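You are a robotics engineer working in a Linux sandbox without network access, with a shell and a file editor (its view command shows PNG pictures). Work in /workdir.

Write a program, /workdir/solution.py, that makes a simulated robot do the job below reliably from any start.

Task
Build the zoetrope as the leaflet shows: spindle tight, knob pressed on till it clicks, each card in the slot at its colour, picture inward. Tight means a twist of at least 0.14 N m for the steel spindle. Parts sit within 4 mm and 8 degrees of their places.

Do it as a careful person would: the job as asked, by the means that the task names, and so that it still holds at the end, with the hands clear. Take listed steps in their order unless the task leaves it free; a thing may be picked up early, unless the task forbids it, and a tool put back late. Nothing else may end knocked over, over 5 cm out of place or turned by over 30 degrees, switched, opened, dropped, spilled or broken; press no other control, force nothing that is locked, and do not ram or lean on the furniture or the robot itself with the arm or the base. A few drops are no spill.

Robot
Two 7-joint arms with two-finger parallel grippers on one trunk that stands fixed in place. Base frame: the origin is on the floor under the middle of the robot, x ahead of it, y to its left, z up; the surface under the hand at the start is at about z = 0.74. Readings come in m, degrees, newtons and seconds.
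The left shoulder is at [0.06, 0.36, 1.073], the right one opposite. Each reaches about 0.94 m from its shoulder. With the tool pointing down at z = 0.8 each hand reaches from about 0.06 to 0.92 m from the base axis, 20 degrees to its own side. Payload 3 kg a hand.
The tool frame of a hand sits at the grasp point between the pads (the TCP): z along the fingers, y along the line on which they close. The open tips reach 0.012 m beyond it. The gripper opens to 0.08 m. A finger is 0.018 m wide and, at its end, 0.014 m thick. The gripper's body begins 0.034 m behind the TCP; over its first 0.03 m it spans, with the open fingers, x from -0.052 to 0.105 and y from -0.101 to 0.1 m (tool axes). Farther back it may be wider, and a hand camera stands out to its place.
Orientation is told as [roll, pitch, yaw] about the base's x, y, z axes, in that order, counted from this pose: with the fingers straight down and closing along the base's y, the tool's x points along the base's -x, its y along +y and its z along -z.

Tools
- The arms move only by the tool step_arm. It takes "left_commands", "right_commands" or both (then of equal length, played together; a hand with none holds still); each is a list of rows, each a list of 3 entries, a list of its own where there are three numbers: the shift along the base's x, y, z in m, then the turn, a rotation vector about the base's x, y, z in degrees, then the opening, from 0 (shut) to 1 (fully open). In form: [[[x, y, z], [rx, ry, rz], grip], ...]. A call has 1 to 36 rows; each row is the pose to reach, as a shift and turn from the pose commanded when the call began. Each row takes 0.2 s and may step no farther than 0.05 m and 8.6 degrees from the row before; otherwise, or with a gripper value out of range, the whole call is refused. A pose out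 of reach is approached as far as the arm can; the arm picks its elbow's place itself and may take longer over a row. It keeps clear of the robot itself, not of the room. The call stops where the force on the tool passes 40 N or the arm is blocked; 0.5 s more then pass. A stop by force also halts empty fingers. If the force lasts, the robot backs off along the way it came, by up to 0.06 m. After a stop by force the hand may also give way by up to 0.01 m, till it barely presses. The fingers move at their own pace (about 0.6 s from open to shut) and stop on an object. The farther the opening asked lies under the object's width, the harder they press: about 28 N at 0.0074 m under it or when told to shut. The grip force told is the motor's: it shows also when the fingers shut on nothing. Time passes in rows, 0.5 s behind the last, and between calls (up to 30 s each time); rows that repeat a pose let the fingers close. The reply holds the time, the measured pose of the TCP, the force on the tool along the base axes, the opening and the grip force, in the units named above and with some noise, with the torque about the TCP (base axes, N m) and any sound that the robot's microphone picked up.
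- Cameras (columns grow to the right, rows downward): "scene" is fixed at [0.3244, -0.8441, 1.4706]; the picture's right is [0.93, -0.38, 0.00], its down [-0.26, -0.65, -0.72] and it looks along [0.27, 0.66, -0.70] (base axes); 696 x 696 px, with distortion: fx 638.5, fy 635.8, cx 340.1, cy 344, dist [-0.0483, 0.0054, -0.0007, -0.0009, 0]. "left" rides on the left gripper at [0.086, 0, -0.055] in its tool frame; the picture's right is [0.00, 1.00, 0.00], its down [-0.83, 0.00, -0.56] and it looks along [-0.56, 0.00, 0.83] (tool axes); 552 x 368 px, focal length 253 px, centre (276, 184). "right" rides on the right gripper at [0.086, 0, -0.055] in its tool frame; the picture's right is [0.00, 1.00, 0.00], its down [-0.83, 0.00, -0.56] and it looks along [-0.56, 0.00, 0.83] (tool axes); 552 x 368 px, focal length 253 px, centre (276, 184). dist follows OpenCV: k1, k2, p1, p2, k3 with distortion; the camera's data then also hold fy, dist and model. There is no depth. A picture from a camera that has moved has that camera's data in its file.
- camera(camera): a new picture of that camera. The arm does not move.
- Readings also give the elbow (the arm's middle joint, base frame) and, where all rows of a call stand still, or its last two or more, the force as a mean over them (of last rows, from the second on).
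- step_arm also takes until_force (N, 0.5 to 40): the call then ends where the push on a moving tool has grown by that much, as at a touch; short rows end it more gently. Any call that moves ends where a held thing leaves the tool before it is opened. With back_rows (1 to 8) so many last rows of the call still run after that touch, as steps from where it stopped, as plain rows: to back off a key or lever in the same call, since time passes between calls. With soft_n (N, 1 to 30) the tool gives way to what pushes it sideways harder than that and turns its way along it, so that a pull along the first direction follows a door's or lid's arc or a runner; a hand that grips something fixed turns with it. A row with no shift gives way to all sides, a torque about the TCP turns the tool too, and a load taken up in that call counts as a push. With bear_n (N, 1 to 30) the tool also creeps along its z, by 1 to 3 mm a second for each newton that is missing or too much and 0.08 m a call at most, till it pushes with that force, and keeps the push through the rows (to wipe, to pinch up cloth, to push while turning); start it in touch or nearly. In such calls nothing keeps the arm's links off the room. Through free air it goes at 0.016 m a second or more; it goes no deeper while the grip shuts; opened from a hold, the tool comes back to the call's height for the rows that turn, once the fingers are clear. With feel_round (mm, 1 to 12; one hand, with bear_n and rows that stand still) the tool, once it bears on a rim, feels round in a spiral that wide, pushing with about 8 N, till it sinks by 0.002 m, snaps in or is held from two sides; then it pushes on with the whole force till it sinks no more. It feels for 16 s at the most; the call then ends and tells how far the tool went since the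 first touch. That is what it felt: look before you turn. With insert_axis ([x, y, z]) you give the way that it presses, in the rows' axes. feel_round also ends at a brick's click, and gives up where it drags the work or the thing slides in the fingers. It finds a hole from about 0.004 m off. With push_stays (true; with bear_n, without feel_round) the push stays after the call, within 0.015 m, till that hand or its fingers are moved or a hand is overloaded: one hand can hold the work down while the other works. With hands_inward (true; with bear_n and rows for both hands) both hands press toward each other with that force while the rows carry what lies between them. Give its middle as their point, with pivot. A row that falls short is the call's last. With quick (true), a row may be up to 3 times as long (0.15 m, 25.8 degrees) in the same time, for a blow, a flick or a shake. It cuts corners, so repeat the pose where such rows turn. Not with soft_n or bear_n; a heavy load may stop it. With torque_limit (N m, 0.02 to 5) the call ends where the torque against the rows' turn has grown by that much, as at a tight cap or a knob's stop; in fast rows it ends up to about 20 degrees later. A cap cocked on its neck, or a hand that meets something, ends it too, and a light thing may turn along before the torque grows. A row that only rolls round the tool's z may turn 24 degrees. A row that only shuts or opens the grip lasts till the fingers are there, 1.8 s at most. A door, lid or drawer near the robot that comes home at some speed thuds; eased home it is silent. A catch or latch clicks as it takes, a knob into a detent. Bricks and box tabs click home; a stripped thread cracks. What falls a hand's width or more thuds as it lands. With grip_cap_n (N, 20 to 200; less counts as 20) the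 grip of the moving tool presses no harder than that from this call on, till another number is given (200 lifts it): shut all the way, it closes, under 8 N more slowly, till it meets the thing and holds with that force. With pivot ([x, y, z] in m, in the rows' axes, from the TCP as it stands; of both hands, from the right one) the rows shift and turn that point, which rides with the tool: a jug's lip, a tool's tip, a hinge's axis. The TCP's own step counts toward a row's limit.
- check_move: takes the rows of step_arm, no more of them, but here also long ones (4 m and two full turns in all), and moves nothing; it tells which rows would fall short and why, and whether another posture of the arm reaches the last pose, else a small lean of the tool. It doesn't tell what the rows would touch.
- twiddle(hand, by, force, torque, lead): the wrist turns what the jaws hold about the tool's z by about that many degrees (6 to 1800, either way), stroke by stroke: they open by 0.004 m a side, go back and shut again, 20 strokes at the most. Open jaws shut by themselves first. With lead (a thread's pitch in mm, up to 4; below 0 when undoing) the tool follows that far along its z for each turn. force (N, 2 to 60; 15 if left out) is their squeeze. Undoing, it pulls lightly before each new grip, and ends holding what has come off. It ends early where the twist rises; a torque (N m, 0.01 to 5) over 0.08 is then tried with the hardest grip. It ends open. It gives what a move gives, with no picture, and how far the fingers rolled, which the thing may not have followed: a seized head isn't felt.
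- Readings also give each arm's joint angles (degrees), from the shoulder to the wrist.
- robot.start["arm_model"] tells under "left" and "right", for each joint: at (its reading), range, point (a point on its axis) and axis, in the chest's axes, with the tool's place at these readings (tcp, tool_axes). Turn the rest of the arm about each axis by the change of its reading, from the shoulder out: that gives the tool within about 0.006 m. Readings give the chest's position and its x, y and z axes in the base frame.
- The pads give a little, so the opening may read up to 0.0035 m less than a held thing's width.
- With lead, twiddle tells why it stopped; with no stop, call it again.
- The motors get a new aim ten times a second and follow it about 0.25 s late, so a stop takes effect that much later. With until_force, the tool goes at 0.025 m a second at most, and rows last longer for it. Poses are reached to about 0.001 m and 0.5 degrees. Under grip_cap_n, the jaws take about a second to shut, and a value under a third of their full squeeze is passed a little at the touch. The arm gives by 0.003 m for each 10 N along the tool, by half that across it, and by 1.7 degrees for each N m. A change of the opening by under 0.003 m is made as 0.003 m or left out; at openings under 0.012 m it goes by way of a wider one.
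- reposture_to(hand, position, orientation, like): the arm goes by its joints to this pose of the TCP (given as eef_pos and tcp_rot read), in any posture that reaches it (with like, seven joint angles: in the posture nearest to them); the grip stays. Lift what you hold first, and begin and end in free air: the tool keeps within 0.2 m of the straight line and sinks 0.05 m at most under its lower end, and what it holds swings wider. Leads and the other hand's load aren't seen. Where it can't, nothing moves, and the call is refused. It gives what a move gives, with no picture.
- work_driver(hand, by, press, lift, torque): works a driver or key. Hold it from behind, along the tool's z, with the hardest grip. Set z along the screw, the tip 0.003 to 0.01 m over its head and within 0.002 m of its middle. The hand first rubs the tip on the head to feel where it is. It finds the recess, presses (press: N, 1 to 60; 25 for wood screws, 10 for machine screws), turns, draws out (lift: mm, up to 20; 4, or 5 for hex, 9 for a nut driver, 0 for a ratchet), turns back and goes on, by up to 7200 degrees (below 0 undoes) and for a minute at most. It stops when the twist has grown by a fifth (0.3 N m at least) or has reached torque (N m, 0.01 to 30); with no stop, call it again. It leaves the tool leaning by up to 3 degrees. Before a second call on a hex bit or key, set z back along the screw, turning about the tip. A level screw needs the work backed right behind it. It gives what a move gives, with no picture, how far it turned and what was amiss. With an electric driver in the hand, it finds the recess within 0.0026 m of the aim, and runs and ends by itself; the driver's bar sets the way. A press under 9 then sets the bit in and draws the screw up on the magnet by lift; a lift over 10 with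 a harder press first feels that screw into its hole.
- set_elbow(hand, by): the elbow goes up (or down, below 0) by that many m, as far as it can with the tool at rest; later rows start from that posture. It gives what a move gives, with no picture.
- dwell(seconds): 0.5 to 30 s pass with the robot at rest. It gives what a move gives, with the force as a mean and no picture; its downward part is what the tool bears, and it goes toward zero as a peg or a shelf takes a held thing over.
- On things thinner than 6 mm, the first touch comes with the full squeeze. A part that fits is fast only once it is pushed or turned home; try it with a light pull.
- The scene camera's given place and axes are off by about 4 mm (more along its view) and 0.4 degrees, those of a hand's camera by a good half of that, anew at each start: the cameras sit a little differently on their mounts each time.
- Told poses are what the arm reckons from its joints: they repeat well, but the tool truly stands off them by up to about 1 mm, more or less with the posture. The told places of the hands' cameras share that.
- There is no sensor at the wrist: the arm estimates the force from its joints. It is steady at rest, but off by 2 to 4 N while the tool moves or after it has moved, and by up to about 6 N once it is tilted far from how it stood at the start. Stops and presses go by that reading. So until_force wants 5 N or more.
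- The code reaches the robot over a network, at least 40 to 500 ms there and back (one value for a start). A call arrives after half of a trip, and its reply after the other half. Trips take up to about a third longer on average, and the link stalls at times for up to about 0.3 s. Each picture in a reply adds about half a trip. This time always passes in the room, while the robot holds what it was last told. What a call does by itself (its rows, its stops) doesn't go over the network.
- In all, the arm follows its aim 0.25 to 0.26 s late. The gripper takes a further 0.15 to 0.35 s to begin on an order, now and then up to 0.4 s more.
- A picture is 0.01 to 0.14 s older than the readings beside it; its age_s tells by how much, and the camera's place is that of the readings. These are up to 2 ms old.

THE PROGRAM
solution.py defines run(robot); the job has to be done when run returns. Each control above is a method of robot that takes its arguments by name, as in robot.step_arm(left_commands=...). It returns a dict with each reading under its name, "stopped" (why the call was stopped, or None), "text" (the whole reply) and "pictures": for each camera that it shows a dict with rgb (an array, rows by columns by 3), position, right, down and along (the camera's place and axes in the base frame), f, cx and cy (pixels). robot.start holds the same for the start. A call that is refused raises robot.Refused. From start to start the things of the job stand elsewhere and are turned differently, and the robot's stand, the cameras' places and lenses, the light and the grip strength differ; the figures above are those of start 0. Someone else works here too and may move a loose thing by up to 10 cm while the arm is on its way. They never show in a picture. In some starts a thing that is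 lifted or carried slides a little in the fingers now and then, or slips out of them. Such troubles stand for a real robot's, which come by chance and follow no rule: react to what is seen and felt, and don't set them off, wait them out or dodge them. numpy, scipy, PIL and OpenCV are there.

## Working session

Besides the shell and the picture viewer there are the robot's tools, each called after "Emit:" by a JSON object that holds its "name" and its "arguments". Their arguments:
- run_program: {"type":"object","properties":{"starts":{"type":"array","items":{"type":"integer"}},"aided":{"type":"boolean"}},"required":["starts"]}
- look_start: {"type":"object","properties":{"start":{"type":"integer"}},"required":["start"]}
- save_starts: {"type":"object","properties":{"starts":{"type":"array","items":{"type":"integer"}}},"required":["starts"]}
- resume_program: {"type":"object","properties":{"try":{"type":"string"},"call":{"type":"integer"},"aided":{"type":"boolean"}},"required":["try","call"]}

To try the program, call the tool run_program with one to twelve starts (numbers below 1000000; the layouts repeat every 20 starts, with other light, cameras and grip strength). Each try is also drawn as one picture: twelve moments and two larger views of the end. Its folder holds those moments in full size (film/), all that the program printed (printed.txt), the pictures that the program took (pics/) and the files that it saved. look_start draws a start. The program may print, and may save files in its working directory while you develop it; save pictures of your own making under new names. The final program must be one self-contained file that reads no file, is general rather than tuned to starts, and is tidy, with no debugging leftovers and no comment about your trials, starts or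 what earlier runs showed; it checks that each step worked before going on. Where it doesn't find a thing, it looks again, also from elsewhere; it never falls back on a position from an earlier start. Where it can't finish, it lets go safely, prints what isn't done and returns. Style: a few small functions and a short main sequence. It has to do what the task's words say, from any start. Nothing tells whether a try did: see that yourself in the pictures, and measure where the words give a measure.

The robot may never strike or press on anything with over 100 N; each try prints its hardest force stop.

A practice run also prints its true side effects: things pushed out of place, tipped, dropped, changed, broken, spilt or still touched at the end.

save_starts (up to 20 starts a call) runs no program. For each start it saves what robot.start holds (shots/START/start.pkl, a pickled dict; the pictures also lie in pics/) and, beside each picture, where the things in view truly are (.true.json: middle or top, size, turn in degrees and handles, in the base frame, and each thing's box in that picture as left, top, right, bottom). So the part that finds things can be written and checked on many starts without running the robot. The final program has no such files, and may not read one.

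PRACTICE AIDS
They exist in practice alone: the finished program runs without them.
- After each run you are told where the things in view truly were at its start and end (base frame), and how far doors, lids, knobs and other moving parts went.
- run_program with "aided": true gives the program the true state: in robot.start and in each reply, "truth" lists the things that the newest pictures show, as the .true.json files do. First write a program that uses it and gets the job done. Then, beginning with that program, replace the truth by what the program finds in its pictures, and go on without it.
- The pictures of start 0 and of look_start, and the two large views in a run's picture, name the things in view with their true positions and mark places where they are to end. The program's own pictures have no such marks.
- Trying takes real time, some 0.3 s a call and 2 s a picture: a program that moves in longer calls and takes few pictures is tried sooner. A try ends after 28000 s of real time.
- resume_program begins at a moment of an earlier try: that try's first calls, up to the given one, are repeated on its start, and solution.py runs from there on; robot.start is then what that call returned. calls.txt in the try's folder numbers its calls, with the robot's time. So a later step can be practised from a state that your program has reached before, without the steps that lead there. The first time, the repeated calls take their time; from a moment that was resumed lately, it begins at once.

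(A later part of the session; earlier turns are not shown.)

```bash
cd /workdir; cat sol/20_view.py sol/30_shapes.py sol/40_find.py
```

```text
class View:
    """A picture of a hand's camera, with its pose and without the hand's own fingers."""

    def __init__(self, arm, picture):
        self.arm, self.focal = arm, picture["f"]
        self.middle = np.array([picture["cx"], picture["cy"]]) - 0.5
        arm.shifts.append(picture["position"] - arm.tcp - arm.axes @ CAMERA)
        self.told = np.array(picture["position"], float)
        self.axes = Rotation.from_matrix(np.array([picture[key] for key in ("right", "down", "along")]).T).as_matrix()
        self.lab = cv2.cvtColor(np.float32(picture["rgb"]) / 255, cv2.COLOR_RGB2Lab)
        self.clear, self.fields, self.mount = np.ones(self.lab.shape[:2], np.float32), {}, None
        fingers = [[[x, side * (arm.width / 2 + y), z] for x in (-0.009, 0.009) for y, z in FINGER] for side in (-1, 1)]
        self.clear = self.without(arm.tcp + np.array(fingers) @ arm.axes.T).clear

    def without(self, bodies):
        """The picture with what some convex bodies hide left out."""
        view, clear = copy(self), self.clear.copy()
        for points in bodies:
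            cv2.fillConvexPoly(clear, cv2.convexHull(np.int32(self.project(points).clip(-9999, 9999).round())), 0)
        view.clear, view.fields = cv2.erode(clear, np.ones((5, 5)), borderValue=0), {}
        return view

    @property
    def eye(self):
        """The camera's place, with its mount's error and its offset from the tool's readings taken out."""
        if self.mount is not self.arm.mount:
            self.mount = self.arm.mount
            self.place = self.told - np.mean(self.arm.shifts[:12], axis=0) + self.axes @ self.mount[:3]
            self.rot = self.axes @ Rotation.from_rotvec(self.mount[3:]).as_matrix()
        return self.place

    def project(self, points):
        local = (points - self.eye) @ self.rot
        return self.focal * local[..., :2] / np.maximum(local[..., 2:], 0.001) + self.middle

    def normals(self, points, tangents):
        """Unit normals, in the picture, of the curves through the points."""
        along = self.project(points + 0.0001 * tangents) - self.project(points)
        return unit(along[..., ::-1] * [1, -1])

    def grain(self, blur):
        """The direction of the edge at each pixel, as a double angle, as long as it is distinct."""
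        if blur not in self.fields:
            smooth = cv2.GaussianBlur(self.lab, (0, 0), blur)
            dy, dx = np.gradient(smooth, axis=(0, 1))
            xx, yy, xy = (dx * dx).sum(2), (dy * dy).sum(2), (dx * dy).sum(2)
            weight = self.clear / (xx + yy + 3 * np.median(xx + yy) + 0.5 / blur ** 2)
            self.fields[blur] = np.dstack([(xx - yy) * weight, 2 * xy * weight])
        return self.fields[blur]


def unit(vectors):
    return vectors / np.maximum(np.linalg.norm(vectors, axis=-1, keepdims=True), 1e-12)


def sample(image, pixels):
    """Values of an image at an array of pixel places; zero outside it."""
    flat = np.float32(pixels).reshape(-1, 2)
    rows = np.resize(flat, (len(flat) // 1024 + 1, 1024, 2))
    values = cv2.remap(image, rows, None, cv2.INTER_LINEAR).reshape(rows.shape[0] * 1024, -1)
    return values[:len(flat)].reshape(pixels.shape[:-1] + image.shape[2:])


def circle(radius, height, middle=(0.0, 0.0)):
    """Points and tangents of a level circle."""
    angle = np.linspace(0, 2 * np.pi, int(np.clip(radius * 3000, 8, 96)), endpoint=False)
    cos, sin = np.cos(angle), np.sin(angle)
    return np.c_[middle[0] + radius * cos, middle[1] + radius * sin, height + 0 * cos, -sin, cos, 0 * cos]


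def line(start, end):
    """Points and tangents of a straight edge."""
    start, end = np.array(start, float), np.array(end, float)
    count = int(np.linalg.norm(end - start) / 0.002) + 1
    share = (np.arange(count)[:, None] + 0.5) / count
    return np.c_[start + share * (end - start), np.tile(unit(end - start), (count, 1))]


def slot_side(index):
    """From the dish's middle toward the dot and slot of a colour, in the dish's frame."""
    angle = np.radians(-30.0 * index)
    return np.array([np.cos(angle), np.sin(angle), 0.0])


class Turned:
    """A turned part: its profile as (radius, height) in mm from the bottom up, and further rims."""

    def __init__(self, name, width, profile, rims=()):
        self.name, self.width = name, width
        self.profile, self.rims = np.array(profile) / 1000, np.array(rims) / 1000
        self.radius = self.profile[:, 0].max()

    def outline(self, eye):
        """The edges that show from the eye, in the part's own frame."""
        radius, height = self.profile.T
        faces = unit(np.diff(self.profile, axis=0)[:, ::-1] * [1, -1])
        reach, side = np.hypot(*eye[:2]), np.arctan2(eye[1], eye[0])
        edges = [circle(*rim) for rim in self.rims]
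        for k in range(1, len(radius) - 1):
            rim = circle(radius[k], height[k])
            sight = np.c_[rim[:, :2] @ eye[:2] / radius[k] - radius[k], eye[2] - rim[:, 2]]
            sharp = faces[k - 1] @ faces[k] < 0.6
            edges.append(rim[sharp | ((sight @ faces[k - 1] > 0) != (sight @ faces[k] > 0))])
        for k in np.flatnonzero(faces[:, 0] > 0.01):
            cos = (radius[k] - faces[k, 1] / faces[k, 0] * (eye[2] - height[k])) / (reach + 1e-9)
            for angle in side + np.arccos(cos) * np.array([-1, 1]) if abs(cos) < 1 else ():
                edges.append(line(*[[r * np.cos(angle), r * np.sin(angle), z] for r, z in self.profile[k:k + 2]]))
        edges = np.vstack(edges)
        ray = edges[:, None, :3] + unit(eye - edges[:, :3])[:, None] * np.geomspace(0.001, 0.13, 40)[:, None]
        wall = np.interp(ray[..., 2], height + 1e-7 * np.arange(len(height)), radius)
        return edges[(np.hypot(ray[..., 0], ray[..., 1]) > wall - 0.0003).all(1)]

    def hull(self):
        """Points all over the part."""
        sides = np.vstack([line([*a, 0], [*b, 0]) for a, b in zip(self.profile, self.profile[1:])])
        return np.vstack([circle(r, z)[::2, :3] for r, z in sides[::2, :2]])


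class Dish:
    """The dish, told by its twelve dots and the top of its hub; its origin is under its middle."""
    name, width, radius = "dish", 0.03, 0.088

    def outline(self, eye):
        return np.vstack([circle(0.01, 0.0055, 0.056 * slot_side(k)) for k in range(12)] + [circle(0.015, 0.0295)])

    def hull(self):
        return np.vstack([circle(r, z)[:, :3] for r, z in [(0.088, 0), (0.088, 0.018), (0.07, 0.018), (0.015, 0.049)]])


class Card:
    """A card: its origin is in its top edge, y runs along that edge and the picture faces -x."""
    name, width, radius = "card", 0.002, 0.018
    sway = [[x, y, z] for y in (-0.018, 0.018) for x, z in ((-0.006, 0), (0.006, 0), (0, -0.075))]  # in a slot

    def outline(self, eye):
        face = 0.001 * np.sign(eye[0])
        edges = [line([x, -0.018, 0], [x, 0.018, 0]) for x in (-face, face)]
        for y in (-0.018, 0.018):
            shown = (-face, face) if eye[1] / y > 1 else (face,)
            edges += [line([x, y, -0.07], [x, y, 0]) for x in shown] + [line([-face, y, 0], [face, y, 0])]
        return np.vstack(edges)

    def hull(self):
        return self.outline(np.array([-1.0, 0.0, 0.0]))[::2, :3]


class Rack:
    """The cards' rack: a board with twelve slots. Its origin is amid them, and the pictures face -x."""
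    name, radius = "rack", 0.2
    slots = np.array([[x, y, 0.0] for x in (-0.099, -0.033, 0.033, 0.099) for y in (-0.072, 0.0, 0.072)])
    corners = np.array([[-0.1425, -0.125, 0], [0.1585, -0.125, 0], [0.1585, 0.125, 0], [-0.1425, 0.125, 0]])

    def outline(self, eye):
        edges = [line(slot + [x, -0.018, 0], slot + [x, 0.018, 0]) for slot in self.slots for x in (-0.0014, 0.0014)]
        for start, end in zip(self.corners, np.roll(self.corners, -1, 0)):
            levels = (0, TABLE - BOARD) if np.cross(end - start, eye - start)[2] < 0 else (0,)
            edges += [line(start + level * UP, end + level * UP) for level in levels]
        return np.vstack(edges)[::4]

    def hull(self):
        return area(self.corners[:2, 0], self.corners[1:3, 1], 0, 0.003)


class Polygon:
    """A flat outline."""

    def __init__(self, corners):
        self.corners = np.array(corners)
        self.edges = np.vstack([line(start, end) for start, end in zip(corners, np.roll(corners, -1, 0))])[::2]

    def outline(self, eye):
        return self.edges


FOOT = Turned("foot", 0.04, [(0, 4.5), (65, 4.5), (65, 12), (20, 24.4), (20, 34), (0, 34)], [(4.1, 34)])
SPINDLE = Turned("spindle", 0.008, [(0, -16.5), (3.9, -16.5), (3.9, -6.3), (14.1, -6.3), (14.1, 6.3), (3.9, 6.3),
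                                    (3.9, 58.4), (0, 58.4)])
RING = Turned("ring", 0.024, [(0, -5), (11, -5), (12, -4), (12, 4), (11, 5), (0, 5)],
              [(4.5, -5), (4.5, 5), (11, -5), (11, 5)])
KNOB = Turned("knob", 0.024, [(0, -9), (9.4, -9), (11.8, -5.7), (11.8, 2.7), (9.6, 7.6), (0, 7.6)],
              [(4.2, -9), (9.4, -9)])
DISH, CARD, RACK = Dish(), Card(), Rack()
FALLEN = Polygon([[0, -0.018, -0.042], [0, 0.018, -0.042], [0, 0.018, 0.042], [0, -0.018, 0.042]])  # a card, any way up
SIDES = [Polygon(FALLEN.corners[[k - 1, k]]) for k in range(4)]
TABLE_EDGE = Polygon([[-0.07, 0, 0], [0.07, 0, 0]])


class Part:
    """A shape at a pose, with how well the pictures bear it out (0 to 1)."""

    def __init__(self, shape, pos, rot=np.eye(3), score=0.0):
        self.shape, self.pos, self.rot, self.score = shape, np.array(pos, float), rot, score
        self.axis = rot[:, 2]

    def at(self, local):
        return self.pos + np.asarray(local) @ self.rot.T

    def outline(self, view):
        edges = self.shape.outline((view.eye - self.pos) @ self.rot)
        return self.at(edges[:, :3]), edges[:, 3:] @ self.rot.T


def grid(span, step):
    steps = np.arange(-round(span / step), round(span / step) + 1) * step
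    return np.stack(np.meshgrid(steps, steps, [0.0], indexing="ij"), -1).reshape(-1, 3)


def scan(part, views, shifts, blur=1.5):
    """The part at that one of the shifts where the pictures' edges agree best with its outline."""
    total, seen, count = np.zeros(len(shifts)), 1e-6, 0
    for view in views:
        points, tangents = part.outline(view)
        nx, ny = view.normals(points, tangents).T
        lengths = np.linalg.norm(np.cross(tangents, unit(points - view.eye)), axis=1)
        pixels = view.project(points + shifts[:, None])
        total += (sample(view.grain(blur), pixels) * np.c_[nx * nx - ny * ny, 2 * nx * ny]).sum(2) @ lengths
        seen += sample(view.clear, pixels) @ lengths
        count = max(count, lengths.sum())
    scores = total / (seen + 0.25 * count)
    return Part(part.shape, part.pos + shifts[scores.argmax()], part.rot, scores.max())


def nearest_edges(view, points, tangents, reach):
    """For outline points: the picture's best edge across each, its normal and its weight."""
    pixels, normals = view.project(points), view.normals(points, tangents)
    steps = np.arange(-reach - 1.5, reach + 1.6, 0.5)
    across = pixels[:, None] + steps[:, None] * normals[:, None]
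    tones = sum(sample(view.lab, across + side * normals[:, None, ::-1] * [1, -1]) for side in (-1, 0, 1)) / 3
    slope = np.linalg.norm(tones[:, 4:] - tones[:, :-4], axis=2)
    tops = (slope[:, 1:-1] >= slope[:, :-2]) & (slope[:, 1:-1] > slope[:, 2:])
    merit = tops * np.sqrt(slope[:, 1:-1]) * np.exp(-(steps[3:-3] / reach) ** 2)
    pick = merit.argmax(1) + 1
    low, top, high = (slope[np.arange(len(pick)), pick + k] for k in (-1, 0, 1))
    offset = steps[pick + 2] + np.clip(0.25 * (high - low) / np.maximum(2 * top - low - high, 1e-6), -1, 1)
    weight = (merit.max(1) > 0) * np.minimum(top / 12, 1) * (sample(view.clear, pixels) > 0.99)
    return pixels + offset[:, None] * normals, normals, weight


def fit(part, views, spread, axes=np.eye(3), calibrate=None, reaches=(6, 4, 3, 2, 2)):
    """Bring the part's outline onto the edges in the pictures.

    spread tells how far it may shift and turn along the axes; with calibrate, that arm's camera
    mount is fitted too.
    """
    spread = np.r_[spread[:3], np.radians(spread[3:]), [0.003] * 3, [0.008] * 3]
    free = np.flatnonzero(spread[:12 if calibrate else 6])

    def posed(values):
        change = np.zeros(12)
        change[free] = values * spread[free]
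        if calibrate:
            calibrate.mount = change[6:]
        turn = Rotation.from_rotvec(axes @ change[3:6]).as_matrix()
        return Part(part.shape, part.pos + axes @ change[:3], turn @ part.rot)

    def misses(values):
        moved = posed(values)
        rows = [((view.project(moved.at(local)) - pixels) * normals).sum(1) * weight
                for view, local, pixels, normals, weight in matches]
        rows = np.concatenate(rows) / (0.25 * reach)
        return np.r_[np.sign(rows) * np.sqrt(np.log1p(rows ** 2)), values]

    values = np.zeros(len(free))
    for reach in reaches:
        now, matches = posed(values), []
        for view in views:
            points, tangents = now.outline(view)
            matches.append((view, (points - now.pos) @ now.rot, *nearest_edges(view, points, tangents, reach)))
        values = least_squares(misses, values, method="lm", xtol=1e-4, ftol=1e-4).x
    return scan(posed(values), views, grid(0, 1), blur=1.0)


def turned(yaw, tilt=0.0):
    """A part's axes: its own axis tilted from the vertical toward the heading yaw."""
    return Rotation.from_euler("ZY", [yaw, tilt], degrees=True).as_matrix()


def area(xs, ys, height, step):
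    return np.stack(np.meshgrid(np.arange(*xs, step), np.arange(*ys, step), [height]), -1).reshape(-1, 3)


def apart(a, b):
    """Distance on the level."""
    return np.linalg.norm((a - b)[..., :2], axis=-1)


def blurred(image, sigma):
    return cv2.GaussianBlur(np.float32(image), (0, 0), sigma)


def redness(view, sigma=2):
    return blurred(view.lab[..., 1] / (view.lab[..., 0] + 20), sigma)


def yellowness(view, sigma=2):
    return blurred((view.lab[..., 2] - 0.5 * abs(view.lab[..., 1])) / (view.lab[..., 0] + 20), sigma)


def glitter(view):
    """High where edges of all directions meet on something small and colourless."""
    grain = view.grain(1.0)
    mixed = blurred(np.linalg.norm(grain, axis=2), 5) - np.linalg.norm(blurred(grain, 5), axis=2)
    mixed *= blurred(np.hypot(view.lab[..., 1], view.lab[..., 2]) < 16, 4)
    return mixed - blurred(mixed, 25)


def from_above(views, measure, points, rank=0.5):
    """A measure of the pictures at points in space, at that rank among the views that see each."""
    values = []
    for view in views:
        pixels = view.project(points)
        values.append(np.where(sample(view.clear, pixels) > 0.99, sample(measure(view), pixels), np.inf))
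    values = np.sort(values, axis=0)
    chosen = np.int32(np.maximum(np.isfinite(values).sum(0) - 1, 0) * rank)
    return np.nan_to_num(np.take_along_axis(values, chosen[None], 0)[0], posinf=0.0)


def facing(views, point, count=3):
    """The nearest views that show a point; the nearest of all, if none does."""
    views = sorted(views, key=lambda view: np.linalg.norm(view.eye - point))
    seeing = [view for view in views if sample(view.clear, view.project(point + grid(0.01, 0.01))).mean() > 0.6]
    return seeing[:count] or views[:1]


def ranked(parts):
    return sorted(parts, key=lambda part: -part.score)


def standing(part):
    return abs(part.axis[2]) > 0.9


def refit(part, views):
    """Fit a part at rest, keeping what its rest settles."""
    if not standing(part):
        return fit(part, views, [0.004, 0.004, 0.0007, 8, 8, 8])
    if part.shape is CARD:
        return fit(part, views, [0.003, 0.003, 0, 0, 1.5, 2], part.rot)
    return fit(part, views, [0.004, 0.004, 0, 0, 0, 4 * (part.shape in (DISH, RACK))])


def follow(part, views, span=0.006):
    """The part as the pictures show it now, if it is within a span of where it was."""
    return refit(scan(part, views, grid(span, 0.001)), views)


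def rests(shape, levels):
    """The ways a small part can come to rest: the height of its origin and its axes."""
    if shape is SPINDLE:
        lying = [(TABLE + 0.015, 101), (TABLE + 0.015, 78), (BOARD + 0.015, 101)]
        return [(BOARD + 0.007, turned(0))] + [(z, turned(yaw, tilt)) for z, tilt in lying for yaw in range(0, 360, 12)]
    flat = [(0.005, turned(0))] if shape is RING else [(0.009, turned(0)), (0.009, turned(0, 180))]
    on_edge = [(0.012, turned(yaw, 90)) for yaw in range(0, 180, 15)]
    return [(level + z, rot) for level in levels for z, rot in flat + on_edge]


def spot_small(shape, views, points, levels, count):
    """Finds of the spindle, ring or knob among the points, on any of the levels."""
    values = from_above(views, {SPINDLE: glitter, RING: yellowness, KNOB: redness}[shape], points)
    finds, highest = [], values.max()
    while len(finds) < count and values.max() > 0.4 * highest:
        spot, value = points[values.argmax()], values.max()
        values[apart(points, spot) < 0.02] = 0
        near = facing(views, spot)
        trials = ranked(scan(Part(shape, [*spot[:2], z], rot), near, grid(0.012, 0.002), 2.0)
                        for z, rot in rests(shape, levels))
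        finds.append(ranked(refit(trial, near) for trial in trials[:4])[0])
        if shape is not SPINDLE:
            finds[-1].score *= min(1.0, value / 0.5) ** 2
    return finds


def spot_foot(views, points):
    red = from_above(views, lambda view: redness(view, 12), points)
    foot = Part(FOOT, [*points[red.argmax()][:2], TABLE])
    views = facing(views, foot.pos)
    return follow(scan(foot, views, grid(0.051, 0.003), 2.5), views, 0.003)


def spot_dish(views, points, level):
    """The dish on a level: the place and turn at which its ring of dots shows their colours."""
    ring = np.array([0.056 * slot_side(k / 6) for k in range(72)])
    places = np.c_[points[:, :2], np.full(len(points), level + 0.0055)][:, None] + ring
    tones, weights = 0.0, 1e-6
    for view in views:
        pixels = view.project(places)
        clear = sample(view.clear, pixels)[..., None]
        tones, weights = tones + clear * sample(view.lab, pixels), weights + clear
    tones = (tones / weights)[:, (np.arange(72)[:, None] + 6 * np.arange(12)) % 72]
    tones -= tones.mean(2, keepdims=True)
    match = np.einsum("pykc,kc->py", tones, TONES - TONES.mean(0)) / (np.sqrt((tones ** 2).sum((2, 3))) + 50)
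    place, turn = np.unravel_index(match.argmax(), match.shape)
    dish = Part(DISH, [*points[place][:2], level], turned(-5.0 * turn))
    return follow(dish, facing(views, dish.pos))


def spot_wood(views, points):
    """The points that lie on the wooden boards."""
    values = from_above(views, lambda view: yellowness(view, 0.7), points, rank=0.0)
    return points[values > np.percentile(values, [30, 95]).mean()]


def spot_rack(views, near):
    trials = ranked(scan(Part(RACK, [*near, BOARD], turned(yaw)), views, grid(0.2, 0.008), 4.0)
                    for yaw in range(-40, 41, 4))
    return ranked(follow(trial, views) for trial in trials[:3])[0]


def racked(rack, index):
    """A card as it stands in a slot of the rack."""
    return Part(CARD, rack.at(RACK.slots[index]) + (RACK_TOP - BOARD) * UP, rack.rot)


def slot_of(dish, colour):
    """The card of a colour as it is to stand in the dish, its picture inward."""
    side = dish.rot @ slot_side(list(COLOURS).index(colour))
    return Part(CARD, np.r_[(dish.pos + SLOT_RING * side)[:2], SEATS["card"]], turned(heading(side)))


def card_patch(card, view, top, bottom):
    """The tones of a card's face between two depths under its top edge."""
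    across, down = np.meshgrid(np.linspace(-0.012, 0.012, 12), np.linspace(-top, -bottom, 8))
    return sample(view.lab, view.project(card.at(np.c_[0 * down.ravel(), across.ravel(), down.ravel()])))


def card_tone(card, views):
    """A card's colour, freed of the light on it by the white of its picture."""
    tones = []
    for view in facing(views, card.pos - 0.03 * UP):
        colour = np.median(card_patch(card, view, 0.01, 0.03), axis=0)
        white = np.percentile(card_patch(card, view, 0.044, 0.06)[:, 0], 75)
        tones.append((colour + [16, 0, 0]) * np.clip(102 / (white + 16), 0.8, 1.5) - [16, 0, 0])
    return np.median(tones, axis=0)


def picture(card, view):
    """How much the lower half of the face that is turned to the camera differs in hue; the back is plain."""
    plain = np.median(card_patch(card, view, 0.01, 0.03), axis=0)
    return np.linalg.norm((card_patch(card, view, 0.042, 0.064) - plain)[:, 1:], axis=1).max()


def picture_way(card, view):
    """1 if the face turned to the camera shows its picture upright, -1 if upside down, 0 if it is the plain back."""
    depths = np.arange(0.031, 0.075, 0.0005)
    tones = np.array([card_patch(card, view, depth, depth) for depth in depths])
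    steps = tones[6:] - tones[:-6]
    if np.linalg.norm(steps, axis=2).max() < PICTURE:
        return 0
    ground_line = np.linalg.norm(steps[depths[3:-3] > 0.06].mean(1), axis=1).max()
    return 1 if ground_line > 7 else -1


def name_cards(cards, views, colours):
    """Give each of the colours the key of the card that suits it."""
    tones = np.reshape([card_tone(card, views) for card in cards.values()], (-1, 1, 3))
    cost = np.linalg.norm(tones - np.reshape([COLOURS[colour] for colour in colours], (-1, 3)), axis=2)
    return {colours[j]: list(cards)[i] for i, j in zip(*linear_sum_assignment(cost ** 2)) if cost[i, j] < 40}


def likeness(view, colour):
    """How well each pixel suits a card's colour, in light or shade (0 to 1)."""
    tones, wanted = blurred(view.lab, 1.5) + [16, 0, 0], np.add(COLOURS[colour], [16, 0, 0])
    hue = np.linalg.norm(tones[..., 1:] / tones[..., :1] - wanted[1:] / wanted[0], axis=2)
    shade = np.log(tones[..., 0] / wanted[0]) + 0.08
    return np.float32(np.exp(-(hue / (0.12 + 0.3 * np.hypot(*wanted[1:]) / wanted[0])) ** 2 - (shade / 0.4) ** 2))


def falls():
    """The ways a fallen card can rest: the level under it, the height of its middle and its axes."""
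    tilts = [(lean, 0) for lean in (35, 55, 72, 90)] + [(lean, side) for lean in (0, 17) for side in (-18, 0, 18)]
    tilts = [(level, *tilt) for level in (TABLE, BOARD, 0.804) for tilt in tilts] + [(TABLE, 30, 90), (TABLE, 60, 90)]
    for level, *tilt in tilts:
        for yaw in range(0, 360, 15):
            rot = Rotation.from_euler("ZYX", [yaw, *tilt], degrees=True).as_matrix()
            yield level, level + abs(rot[2]) @ [0.001, 0.018, 0.042], rot


def spot_fallen(views, middle, span, colour, dish):
    """The best find of a card within a span of a place, by its outline and by the colour of its plain ends."""
    maps = {view: np.dstack([likeness(view, colour) * view.clear, view.clear]) for view in views}
    ends, shifts = [[0, y, z] for y in (-0.01, 0.01) for z in (-0.035, 0.035)], grid(span, 0.006)
    fronts = lambda card: [view for view in views if abs(unit(view.eye - card.pos) @ card.rot[:, 0]) > 0.25]

    def suits(card, shifts=grid(0, 1)):
        values = [sample(maps[view], view.project(card.at(ends) + shifts[:, None])).mean(1) for view in fronts(card)]
        like, seen = sum(values, np.zeros((len(shifts), 2))).T
        return like / (seen + 0.3)

    trials = [Part(FALLEN, middle)]
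    for level, height, rot in falls():
        card = Part(FALLEN, [*middle[:2], height], rot)
        near = shifts[(suits(card, shifts) > 0.25) & ((level <= BOARD) | (apart(middle + shifts, dish.pos) < 0.09))]
        if len(near):
            trials.append(scan(card, fronts(card), near, 3.0))
            trials[-1].score *= np.sqrt(suits(trials[-1])[0])
    finds = [fit(card, views, [0.006] * 3 + [8] * 3, reaches=(8, 6, 4, 3, 2)) for card in ranked(trials)[:12]]
    for card in finds:  # one side may be hidden
        sides = sorted(scan(Part(side, card.pos, card.rot), fronts(card), grid(0, 1), 1.0).score for side in SIDES)
        card.score = (sides[1] + np.mean(sides)) / 2 * np.sqrt(suits(card)[0])
    return ranked(finds)[0]
```

```bash
cd /workdir; cat sol/50_bench.py sol/60_hands.py
```

```text
Grip = namedtuple("Grip", "pos ang gap width")
SURE = {FOOT: 0.45, SPINDLE: 0.33, RING: 0.35, KNOB: 0.35, DISH: 0.42, CARD: 0.4, RACK: 0.3, FALLEN: 0.25,
        TABLE_EDGE: 0.4}  # the scores from which things count as seen
HOLD = {FOOT: (0.036, 0.07), SPINDLE: (0.037, 0.026), RING: (0.0085, 0.036), KNOB: (0.009, 0.036),
        DISH: (0.022, 0.05), CARD: (-0.006, 0.022)}  # the TCP's height over an upright part's origin; the opening


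class Bench:
    """The robot and what it knows of the table."""

    def __init__(self, robot):
        self.robot, self.left, self.right = robot, Arm(robot, "left"), Arm(robot, "right")
        self.arms = (self.left, self.right)
        self.foot = self.dish = self.rack = self.wood = self.edge = None
        self.guesses, self.cards, self.fallen, self.built, self.searches = {}, {}, {}, [], 0

    def other(self, arm):
        return self.left if arm is self.right else self.right

    def arm_for(self, point):
        """The arm on that side of the table, with the other one out of its way."""
        return self.use(self.right if point[1] < 0.13 else self.left)

    def use(self, arm):
        idle = self.other(arm)
        if abs(idle.pos[1]) < 0.3 or idle.pos[0] > 0.42:
            idle.park()
        return arm

    def nearest(self):
        """The arm that is nearer to the work."""
        return min(self.arms, key=lambda arm: apart(arm.pos, self.foot.pos))

    def placed(self):
        """The cards that stand in the dish."""
        return [slot_of(self.dish, colour) for colour in COLOURS if colour in self.built]

    def upright_cards(self):
        return self.placed() + [racked(self.rack, index) for index in self.cards.values()]

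    def obstacles(self, *but):
        """Points on everything that stands about, but for some shapes."""
        parts = [self.foot, self.dish, self.rack, *[finds[0] for finds in self.guesses.values() if finds]]
        parts = [part for part in parts if part.shape not in but] + self.upright_cards()
        return np.vstack([self.wood] + [part.at(part.shape.hull()) for part in parts])

    def remoteness(self, place):
        """By how much the foot would stand too far there for the hands to work all round it."""
        return max(0.097 - self.left.spare(place + 0.14 * UP), 0.07 - self.right.spare(place + 0.14 * UP))


def sweep(arm, xs, ys, attempt):
    """Pictures from a grid of places over the table, which differ from one attempt to the next."""
    views = []
    for row, y in enumerate(ys):
        for x in xs[::1 - 2 * (row % 2)]:
            arm.go(np.array([x + 0.02 * attempt, y + 0.04 * attempt, 0.99]), [15 * attempt * arm.sign], 0.0)
            views.append(arm.look())
    return views


def spot_loose(bench, shape, views, places, count):
    """Finds of a small part at the places beside the foot and the dish, or in the mounted dish; the best first."""
    for part in bench.foot, bench.dish:
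        places = places[apart(places, part.pos) > part.shape.radius + 0.003 + abs(part.pos[2] - BOARD) / 2]
    finds = spot_small(shape, views, places, (TABLE, BOARD), count)
    if "dish" in bench.built:
        floor = np.vstack([circle(radius, 0.014)[:, :3] for radius in np.arange(0.026, 0.06, 0.003)])
        finds += spot_small(shape, views, bench.dish.at(floor), [SEATS["dish"] + 0.005], 3)
    return ranked(finds)


def survey_parts(bench, attempt=0):
    """Look over the table for the foot and for the parts that are still loose."""
    arm = bench.use(bench.right)
    views = sweep(arm, (0.44, 0.62), (-0.49, -0.27, -0.05), attempt)
    if "dish" in bench.built:
        bench.dish = spot_dish(views, area((0.44, 0.84), (-0.25, 0.25), 0, 0.005), SEATS["dish"])
    else:
        bench.foot = spot_foot(views, area((0.42, 0.88), (-0.3, 0.25), BOARD, 0.005))
        places = area((0.44, 0.86), (-0.64, 0.1), 0, 0.006)
        bench.dish = ranked(spot_dish(views, places, level) for level in (BOARD, TABLE))[0]
    if not arm.mount.any():
        fit(bench.dish, views, [0.004, 0.004, 0, 0, 0, 3], calibrate=arm)
    bench.wood = spot_wood(views, area((0.38, 0.9), (-0.66, 0.3), BOARD, 0.002))
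    places = area((0.39, 0.82), (-0.62, 0.16), 0.76, 0.002)
    bench.guesses = {shape: spot_loose(bench, shape, views, places, 6)
                     for shape in (SPINDLE, RING, KNOB) if shape.name not in bench.built}


def survey_cards(bench):
    """Look over the rack and tell the cards that are still in it by their colours."""
    x, y = bench.rack.pos[:2] if bench.rack else (0.66, 0.32)
    views = sweep(bench.use(bench.left), (x - 0.17, min(x - 0.01, 0.72)), (y + 0.08, y - 0.12), bench.searches % 3)
    rack, bench.searches = spot_rack(views, (x, y)), bench.searches + 1
    if rack.score < SURE[RACK]:
        raise Mishap("the rack is not to be seen")
    cards = [follow(racked(rack, k), facing(views, racked(rack, k).pos), 0.004) for k in range(12)]
    cards = {k: card for k, card in enumerate(cards) if card.score > SURE[CARD]}
    bench.rack, bench.cards = rack, name_cards(cards, views, [name for name in COLOURS if name not in bench.built])


def survey(bench):
    for attempt in range(3):
        survey_parts(bench, attempt)
        if bench.foot.score > SURE[FOOT] and bench.dish.score > SURE[DISH]:
            break
    else:
        raise Mishap("the foot or the dish is not to be seen")
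    survey_cards(bench)


def inspect(bench, guess):
    """Look at a loose part from two sides. Returns what is found near there, and the pictures."""
    arm, middle = bench.arm_for(guess.pos), np.r_[guess.pos[:2], np.clip(guess.pos[2], 0.765, 0.81)]
    arm.gap = 0.08
    yaw = heading(middle - arm.shoulder)
    views = [arm.look_at(middle, yaw + side, -10, 0.19) for side in (-35, 35)]
    if guess.shape is DISH:
        finds = ranked(spot_dish(views, middle + grid(0.12, 0.005), level) for level in (BOARD, TABLE))
    else:
        finds = spot_loose(bench, guess.shape, views, np.r_[middle[:2], 0.765] + grid(0.12, 0.002), 3)
    return finds[0] if finds else Part(guess.shape, middle), views


def locate(bench, shape):
    """Find a loose part and measure it from close by; search the table anew if it has gone."""
    for attempt in range(3):
        for guess in [bench.dish] if shape is DISH else bench.guesses[shape][:attempt + 1]:
            for _ in range(2):
                part, views = inspect(bench, guess)
                if part.score > SURE[shape] and apart(part.pos, guess.pos) < 0.025:
                    remember(bench, part)
                    return part, views
                guess = part if part.score > SURE[shape] else guess
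        survey_parts(bench, attempt + 1)
    raise Mishap(f"the {shape.name} is not to be found")


def remember(bench, part):
    if part.shape is FOOT:
        bench.foot = part
    elif part.shape is DISH:
        bench.dish = part
    elif part.shape is not CARD:
        bench.guesses[part.shape] = [part]


def see_base(bench, view):
    """Measure where the work stands: by its foot, or by its dish once that is on. Tells whether it is seen."""
    on = "dish" in bench.built
    cards = bench.placed() + [arm.carried() for arm in bench.arms if arm.held and arm.held.shape is CARD]
    view = view.without([card.at(CARD.sway) for card in cards])
    base = follow(bench.dish if on else bench.foot, [view])
    if base.score < SURE[base.shape] or on and not dots_agree(base, view):
        places = bench.foot.pos + 0.02 * UP + grid(0.13, 0.004)
        base = spot_dish([view], places, SEATS["dish"]) if on else spot_foot([view], places)
    if base.score > SURE[base.shape]:
        bench.foot = Part(FOOT, [*base.pos[:2], TABLE])
        remember(bench, base)
    return base.score > SURE[base.shape]


def find_base(bench):
    """Look for the work with a free hand, from afar and from several sides, and then from close by."""
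    arm = bench.use(bench.left if bench.right.held else bench.right)
    for side in (0, -40, 40):
        yaw = heading(bench.foot.pos - arm.shoulder) + side
        look = lambda distance: arm.look_at(bench.foot.pos + 0.04 * UP, yaw, 10, distance)
        if see_base(bench, look(0.33)) and see_base(bench, look(0.24)):
            return
    raise Mishap("the work is not to be found")


def watch_base(bench, view):
    """Make sure by a picture that the work still stands where it did. Returns its axis."""
    old = bench.foot
    if not see_base(bench, view):
        find_base(bench)
        raise Mishap("the work was out of sight")
    if apart(bench.foot.pos, old.pos) > 0.004:
        raise Mishap("the work has moved")
    return bench.foot.pos * [1, 1, 0]


def dots_agree(dish, view):
    """Whether the dots show their colours where the dish's turn puts them."""
    pixels = view.project(dish.at([0.056 * slot_side(k) + 0.0055 * UP for k in range(12)]))
    seen = sample(view.clear, pixels) > 0.99
    misfit = lambda turn: np.median(np.linalg.norm((sample(view.lab, pixels) - np.roll(TONES, turn, 0))[seen, 1:], axis=1))
    return seen.sum() > 3 and min(range(12), key=misfit) == 0


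def calibrate(bench, arm):
    """Fit the mount of an arm's camera to pictures of the foot from several sides and heights."""
    bench.use(arm)
    arm.gap, views = 0.08, []
    for shift, height, turn in [(-0.08, 0.9, -70), (0.08, 0.9, -70), (0, 0.83, -70), (0, 0.86, 20),
                                (0, 0.83, 110), (0, 0.92, 110)]:
        yaw = arm.easy_yaw(bench.foot.pos) + turn * arm.sign
        arm.go(bench.foot.pos * [1, 1, 0] + [0, shift * arm.sign, height], [yaw], over=0.83 if views else 0.92)
        views.append(arm.look())
    before = arm.mount
    bench.foot = spot_foot(views[-2:], bench.foot.pos + 0.02 * UP + grid(0.13, 0.005))
    foot = fit(bench.foot, views, [0.01, 0.01, 0, 0, 0, 0], calibrate=arm, reaches=(12, 8, 5, 3, 2, 2))
    singles = [follow(foot, [view]) for view in views]
    if any(single.score < SURE[FOOT] or apart(single.pos, foot.pos) > 0.001 for single in singles):
        arm.mount = before
        raise Mishap("the pictures of the foot disagree")
    bench.foot = foot


def clearance(cloud, pos, ang, gap):
    """How near the hand comes to the points, at a pose."""
    boxes = [((-0.03, -0.1, -0.12), (0.03, 0.1, -0.034)), ((-0.052, -0.02, -0.073), (-0.03, 0.02, -0.038)),
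             ((0.03, -0.015, -0.07), (0.105, 0.015, -0.04)), ((-0.055, -0.055, -0.25), (0.055, 0.055, -0.1)),
             ((-0.009, gap / 2, -0.008), (0.009, gap / 2 + 0.014, 0.012)),
             ((-0.011, gap / 2, -0.034), (0.011, gap / 2 + 0.028, -0.008))]
    local = (cloud[(cloud[:, 2] > pos[2] - 0.012) & (apart(cloud, pos) < 0.22)] - pos) @ frame(*ang)
    local[:, 1] = abs(local[:, 1])
    outside = [np.maximum(np.array(low) - local, local - np.array(high)).max(1) for low, high in boxes]
    return np.min(outside, initial=0.1)


def grips(arm, part):
    """The ways to take a part from where it rests."""
    shape, (rise, gap), easy = part.shape, HOLD[part.shape], arm.easy_yaw(part.pos)
    if shape is CARD:
        angles = [Rotation.from_matrix(part.rot @ turned(side)).as_euler("ZYX", degrees=True) for side in (-90, 90)]
        return [Grip(part.at(rise * UP), (wrapped(yaw, easy), *tilt), gap, shape.width) for yaw, *tilt in angles]
    if standing(part):
        pos = part.pos + (rise if part.axis[2] > 0 else 0.012) * UP
        if arm.spare(pos) < 0.02:
            return [Grip(pos, (heading(pos - arm.shoulder), -25, 0), gap, shape.width)]
        return [Grip(pos, (yaw * arm.sign, 0, 0), gap, shape.width) for yaw in range(-75, 106, 15)]
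    if shape is SPINDLE:
        slope = np.degrees(np.arcsin(part.axis[2]))
        angles = [(wrapped(heading(part.axis) - 90 * side, easy), 0, slope * side) for side in (1, -1)]
        return [Grip(part.pos - 0.0172 * frame(*ang)[:, 2], ang, 0.025, 0.014) for ang in angles]
    level = unit(part.axis * [1, 1, 0])
    return [Grip(part.pos + 0.004 * UP + shift * level, (wrapped(heading(level) + side, easy), -8, 0), gap, shape.width)
            for shift in (0, -0.003, 0.003, -0.006, 0.006) for side in (0, 180)]


def safest_grip(bench, arm, part):
    """Which of the grips keeps the hand clear of things, with its wrist at ease and its slim side ahead."""
    cloud = bench.obstacles(part.shape)
    cloud = cloud[apart(cloud, part.pos) > part.shape.radius + 0.002]

    def merit(grip):
        strain = max(abs(grip.ang[0] - arm.easy_yaw(grip.pos)) - 150, 0) + 0.1 * abs(grip.ang[0])
        return min(clearance(cloud, *grip[:3]), 0.007) - 0.0001 * strain - 0.3 * apart(grip.pos, part.pos)

    return int(np.argmax([merit(grip) for grip in grips(arm, part)]))


def shut_on(arm, part, width):
    """Close the fingers on a part and make sure that it is between them."""
    arm.jaws(0.0)
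    if not width - max(0.0012, 0.15 * width) < arm.width < width + 0.003:
        raise Mishap(f"the fingers missed the {part.shape.name}")
    arm.held, arm.looks, arm.grip_width = arm.in_tool(part), None, arm.width


def grasp(arm, part, grip, lift=0.06):
    """Go to a grip from over it, or from beyond a card's end; take the part and lift it."""
    back = part.axis if part.shape is CARD else UP
    arm.free(grip.pos + 0.028 * back, [wrapped(grip.ang[0], arm.ang[0]), *grip.ang[1:]])
    if arm.touch(grip.pos, 7):
        if (arm.tcp - grip.pos) @ back > 0.003:
            raise Mishap(f"the fingers met something before the {part.shape.name}")
        arm.move(arm.pos + 0.001 * back)
    shut_on(arm, part, grip.width)
    regard(arm)
    arm.plan(arm.pos + 0.02 * UP, step=0.01).free(arm.pos + lift * UP)


def pick(bench, arm, part, views):
    """Take a part with its safest grip, after a last look from right over it."""
    choice = safest_grip(bench, arm, part)
    grip = grips(arm, part)[choice]
    arm.go(grip.pos + 0.045 * UP, grip.ang, grip.gap)
    view = arm.look()
    here, about = (scan(part, [view], grid(span, 0.001)).score for span in (0.003, 0.02))
    if here < max(0.5 * SURE[part.shape], 0.65 * about):
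        raise Mishap(f"the {part.shape.name} is no longer where it was")
    part = refit(part, views + [view])
    grasp(arm, part, grips(arm, part)[choice])


def holder(bench):
    """The arm that has a part between its fingers, if any."""
    for arm in bench.arms:
        if arm.held and arm.width < 0.5 * arm.grip_width:
            arm.held = None
    return next((arm for arm in bench.arms if arm.held), None)


def regard(arm, view=None):
    """Follow a slide of the held part in the fingers, by how its look has changed since they shut on it."""
    if arm.held.shape is CARD:  # its own hand sees it edge on
        return
    before, view = arm.looks or arm.held, view or arm.look()
    part = scan(arm.carried(before), [view], np.arange(0.002, -0.015, -0.0005)[:, None] * UP, 1.0)
    now = arm.in_tool(fit(part, [view], [0.0007, 0.0003, 0.002, 0.3, 1, 0], arm.axes, reaches=(4, 3, 2, 2)))
    if arm.looks and (np.linalg.norm(now.pos - before.pos) > 0.001 or np.linalg.norm(now.axis - before.axis) > 0.04):
        arm.held = Part(now.shape, arm.held.pos + now.pos - before.pos, now.rot @ before.rot.T @ arm.held.rot)
        arm.looks = now
    arm.looks = arm.looks or now


def show_card(bench, arm):
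    """Let the other hand see how a card sits in the fingers, and on which face and end its picture is."""
    for yaw in (0, 180 * arm.sign):
        bench.use(arm).go(np.array([0.5, -0.12 * arm.sign, 1.0]), [yaw], over=1.0)
        views = [bench.other(arm).look_at(arm.tcp - 0.035 * UP, -side * arm.sign, -40, 0.27) for side in (65, 85)]
        end = Part(CARD, arm.tcp + 0.006 * UP, turned(-90 * arm.sign))
        tilts = [Rotation.from_rotvec(arm.axes[:, 1] * tilt, degrees=True).as_matrix() for tilt in range(-30, 31, 3)]
        shifts = grid(0.018, 0.0015)[:, [0, 2, 1]] @ arm.axes.T
        end = ranked(scan(Part(CARD, end.pos, tilt @ end.rot), views, shifts) for tilt in tilts)[0]
        end = fit(end, views, [0.002, 0.0003, 0.002, 0, 2, 0], arm.axes)
        way = picture_way(end, views[1])
        if end.score > SURE[CARD] and way:
            arm.held = arm.in_tool(end if way > 0 else Part(CARD, end.at(-0.084 * UP), end.rot * [1, -1, -1]))
            return
    raise Mishap("the held card's picture is not to be seen")


def release(arm, gap, back):
    """Open the fingers and draw the hand back along itself."""
    arm.jaws(gap)
    arm.held = None
    arm.plan(arm.pos - 0.015 * arm.axes[:, 2], step=0.008).free(arm.pos - back * arm.axes[:, 2])


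def free_place(bench, arm, ang, gap, near):
    """A place on the table, near a point, where the hand has room at an orientation."""
    cloud = bench.obstacles(arm.held.shape)[::3]
    places = area((0.45, 0.7), (-0.55, 0.2), TABLE + 0.014, 0.025)
    room = [min(clearance(cloud, place, ang, gap), apart(cloud, place).min() - 0.04, 0.02) for place in places]
    return places[np.argmax(np.array(room) - 0.01 * apart(places, near))]


def lay_flat(bench, arm):
    """Set a ring or knob that was taken on its edge down aslant, so that it settles on its face."""
    ang, shape = (170 * arm.sign, 44, 0), arm.held.shape
    place = free_place(bench, arm, ang, 0.05, arm.shoulder + [0.42, 0.2 * arm.sign, 0])
    arm.free([*arm.pos[:2], 0.99])
    arm.swing(np.r_[place[:2], 0.99], ang)
    arm.free(place + 0.03 * UP)
    arm.touch(place - 0.004 * UP, 5)
    arm.move(arm.pos + 0.001 * UP)
    remember(bench, arm.carried())
    release(arm, 0.045, 0.07)
    arm.free([*arm.pos[:2], 0.92])


def put_down(bench):
    """Let go of a held part on a free place of the table."""
    arm = holder(bench)
    if arm:
        place = free_place(bench, bench.use(arm), [0], 0.06, arm.shoulder + [0.42, 0, 0])
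        arm.go(place + 0.09 * UP, [0], over=0.98)
        arm.touch(place)
        remember(bench, arm.carried())
        release(arm, arm.width + 0.02, 0.1)


def hand_over(bench, giver):
    """Pass a lying spindle or an upturned knob or card to the other hand, which takes it from its top."""
    taker, shape, sign = bench.other(giver), giver.held.shape, giver.sign
    if shape is SPINDLE:
        giving, taking = (0 if giver.held.axis[1] * sign > 0 else 180 * sign, 0, 0), (-90 * sign, -102, 0)
    else:
        giving, taking = (0, 0, 90 * sign), (0, 0, -90 * sign) if shape is CARD else (90 * sign, 90, 0)
    rise, gap = HOLD[shape]
    bench.use(giver).go(np.array([0.5, -0.02 * sign, 1.04]), giving, over=1.0)
    regard(giver)
    way = frame(*taking)[:, 2]
    part = giver.carried()
    taker.park()
    taker.swing(part.at(rise * UP) - 0.14 * way, taking)
    taker.free(part.at(rise * UP) - 0.04 * way, gap=gap)
    if taker.touch(part.at(rise * UP), 7):
        taker.free(taker.pos - 0.09 * way)
        raise Mishap(f"the other hand bumped into the {shape.name}")
    try:
        shut_on(taker, part, shape.width)
    except Mishap:
        release(taker, gap, 0.09)
        raise
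    regard(taker)
    release(giver, 0.045, 0.06)
    giver.free(giver.pos - [0, 0.1 * sign, 0])
    giver.park()
    taker.swing(np.array([0.55, 0.12 * sign, 1.04]), [0])


def fetch(bench, shape):
    """Get a part into a hand, the right way up. Returns that arm."""
    for _ in range(6):
        arm = holder(bench)
        if arm is None:
            part, views = locate(bench, shape)
            pick(bench, views[0].arm, part, views)
        elif arm.held.axis[2] < -0.8:
            return bench.use(arm)
        elif shape is SPINDLE or arm.held.axis[2] > 0.8:
            hand_over(bench, arm)
        else:
            lay_flat(bench, arm)
    raise Mishap(f"the {shape.name} does not come the right way up")


def upright(arm, yaw):
    """The tool's orientation at which the held part stands upright."""
    return yaw, np.degrees(np.arctan2(arm.held.axis[0], -arm.held.axis[2])), 0.0


def carry(arm, goal, yaw, over=0.92):
    """Bring the held part's origin to a point, upright."""
    ang = upright(arm, yaw)
    arm.go(goal - frame(*ang) @ arm.held.pos, ang, over=over)


def lower(arm, goal, yaw, entry, slack):
    """Lower the held part from just over its entry to the goal, feeling for the hole if it stands on a rim.

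    Tells whether it has come to rest on something, within the slack over the goal.
    """
    carry(arm, np.r_[goal[:2], entry + 0.008], yaw)
    arm.free(arm.pos + (goal - arm.carried().pos) * [1, 1, 0])
    above = lambda: arm.carried().pos[2] - goal[2]
    rests = arm.touch(arm.pos - above() * UP)
    for force in (6, 9) if arm.held.shape is CARD else (6,):  # rubbing on the way in may be taken for a touch
        if above() > slack:
            rests = arm.touch(arm.pos - above() * UP, force)
    if above() > slack and arm.held.shape is not CARD:
        arm.move(hold=2, bear_n=8, feel_round=4)
        arm.pos = arm.tcp
        rests = arm.touch(arm.pos - above() * UP)
    if above() > slack:
        raise Mishap(f"the {arm.held.shape.name} does not go in")
    return rests
```

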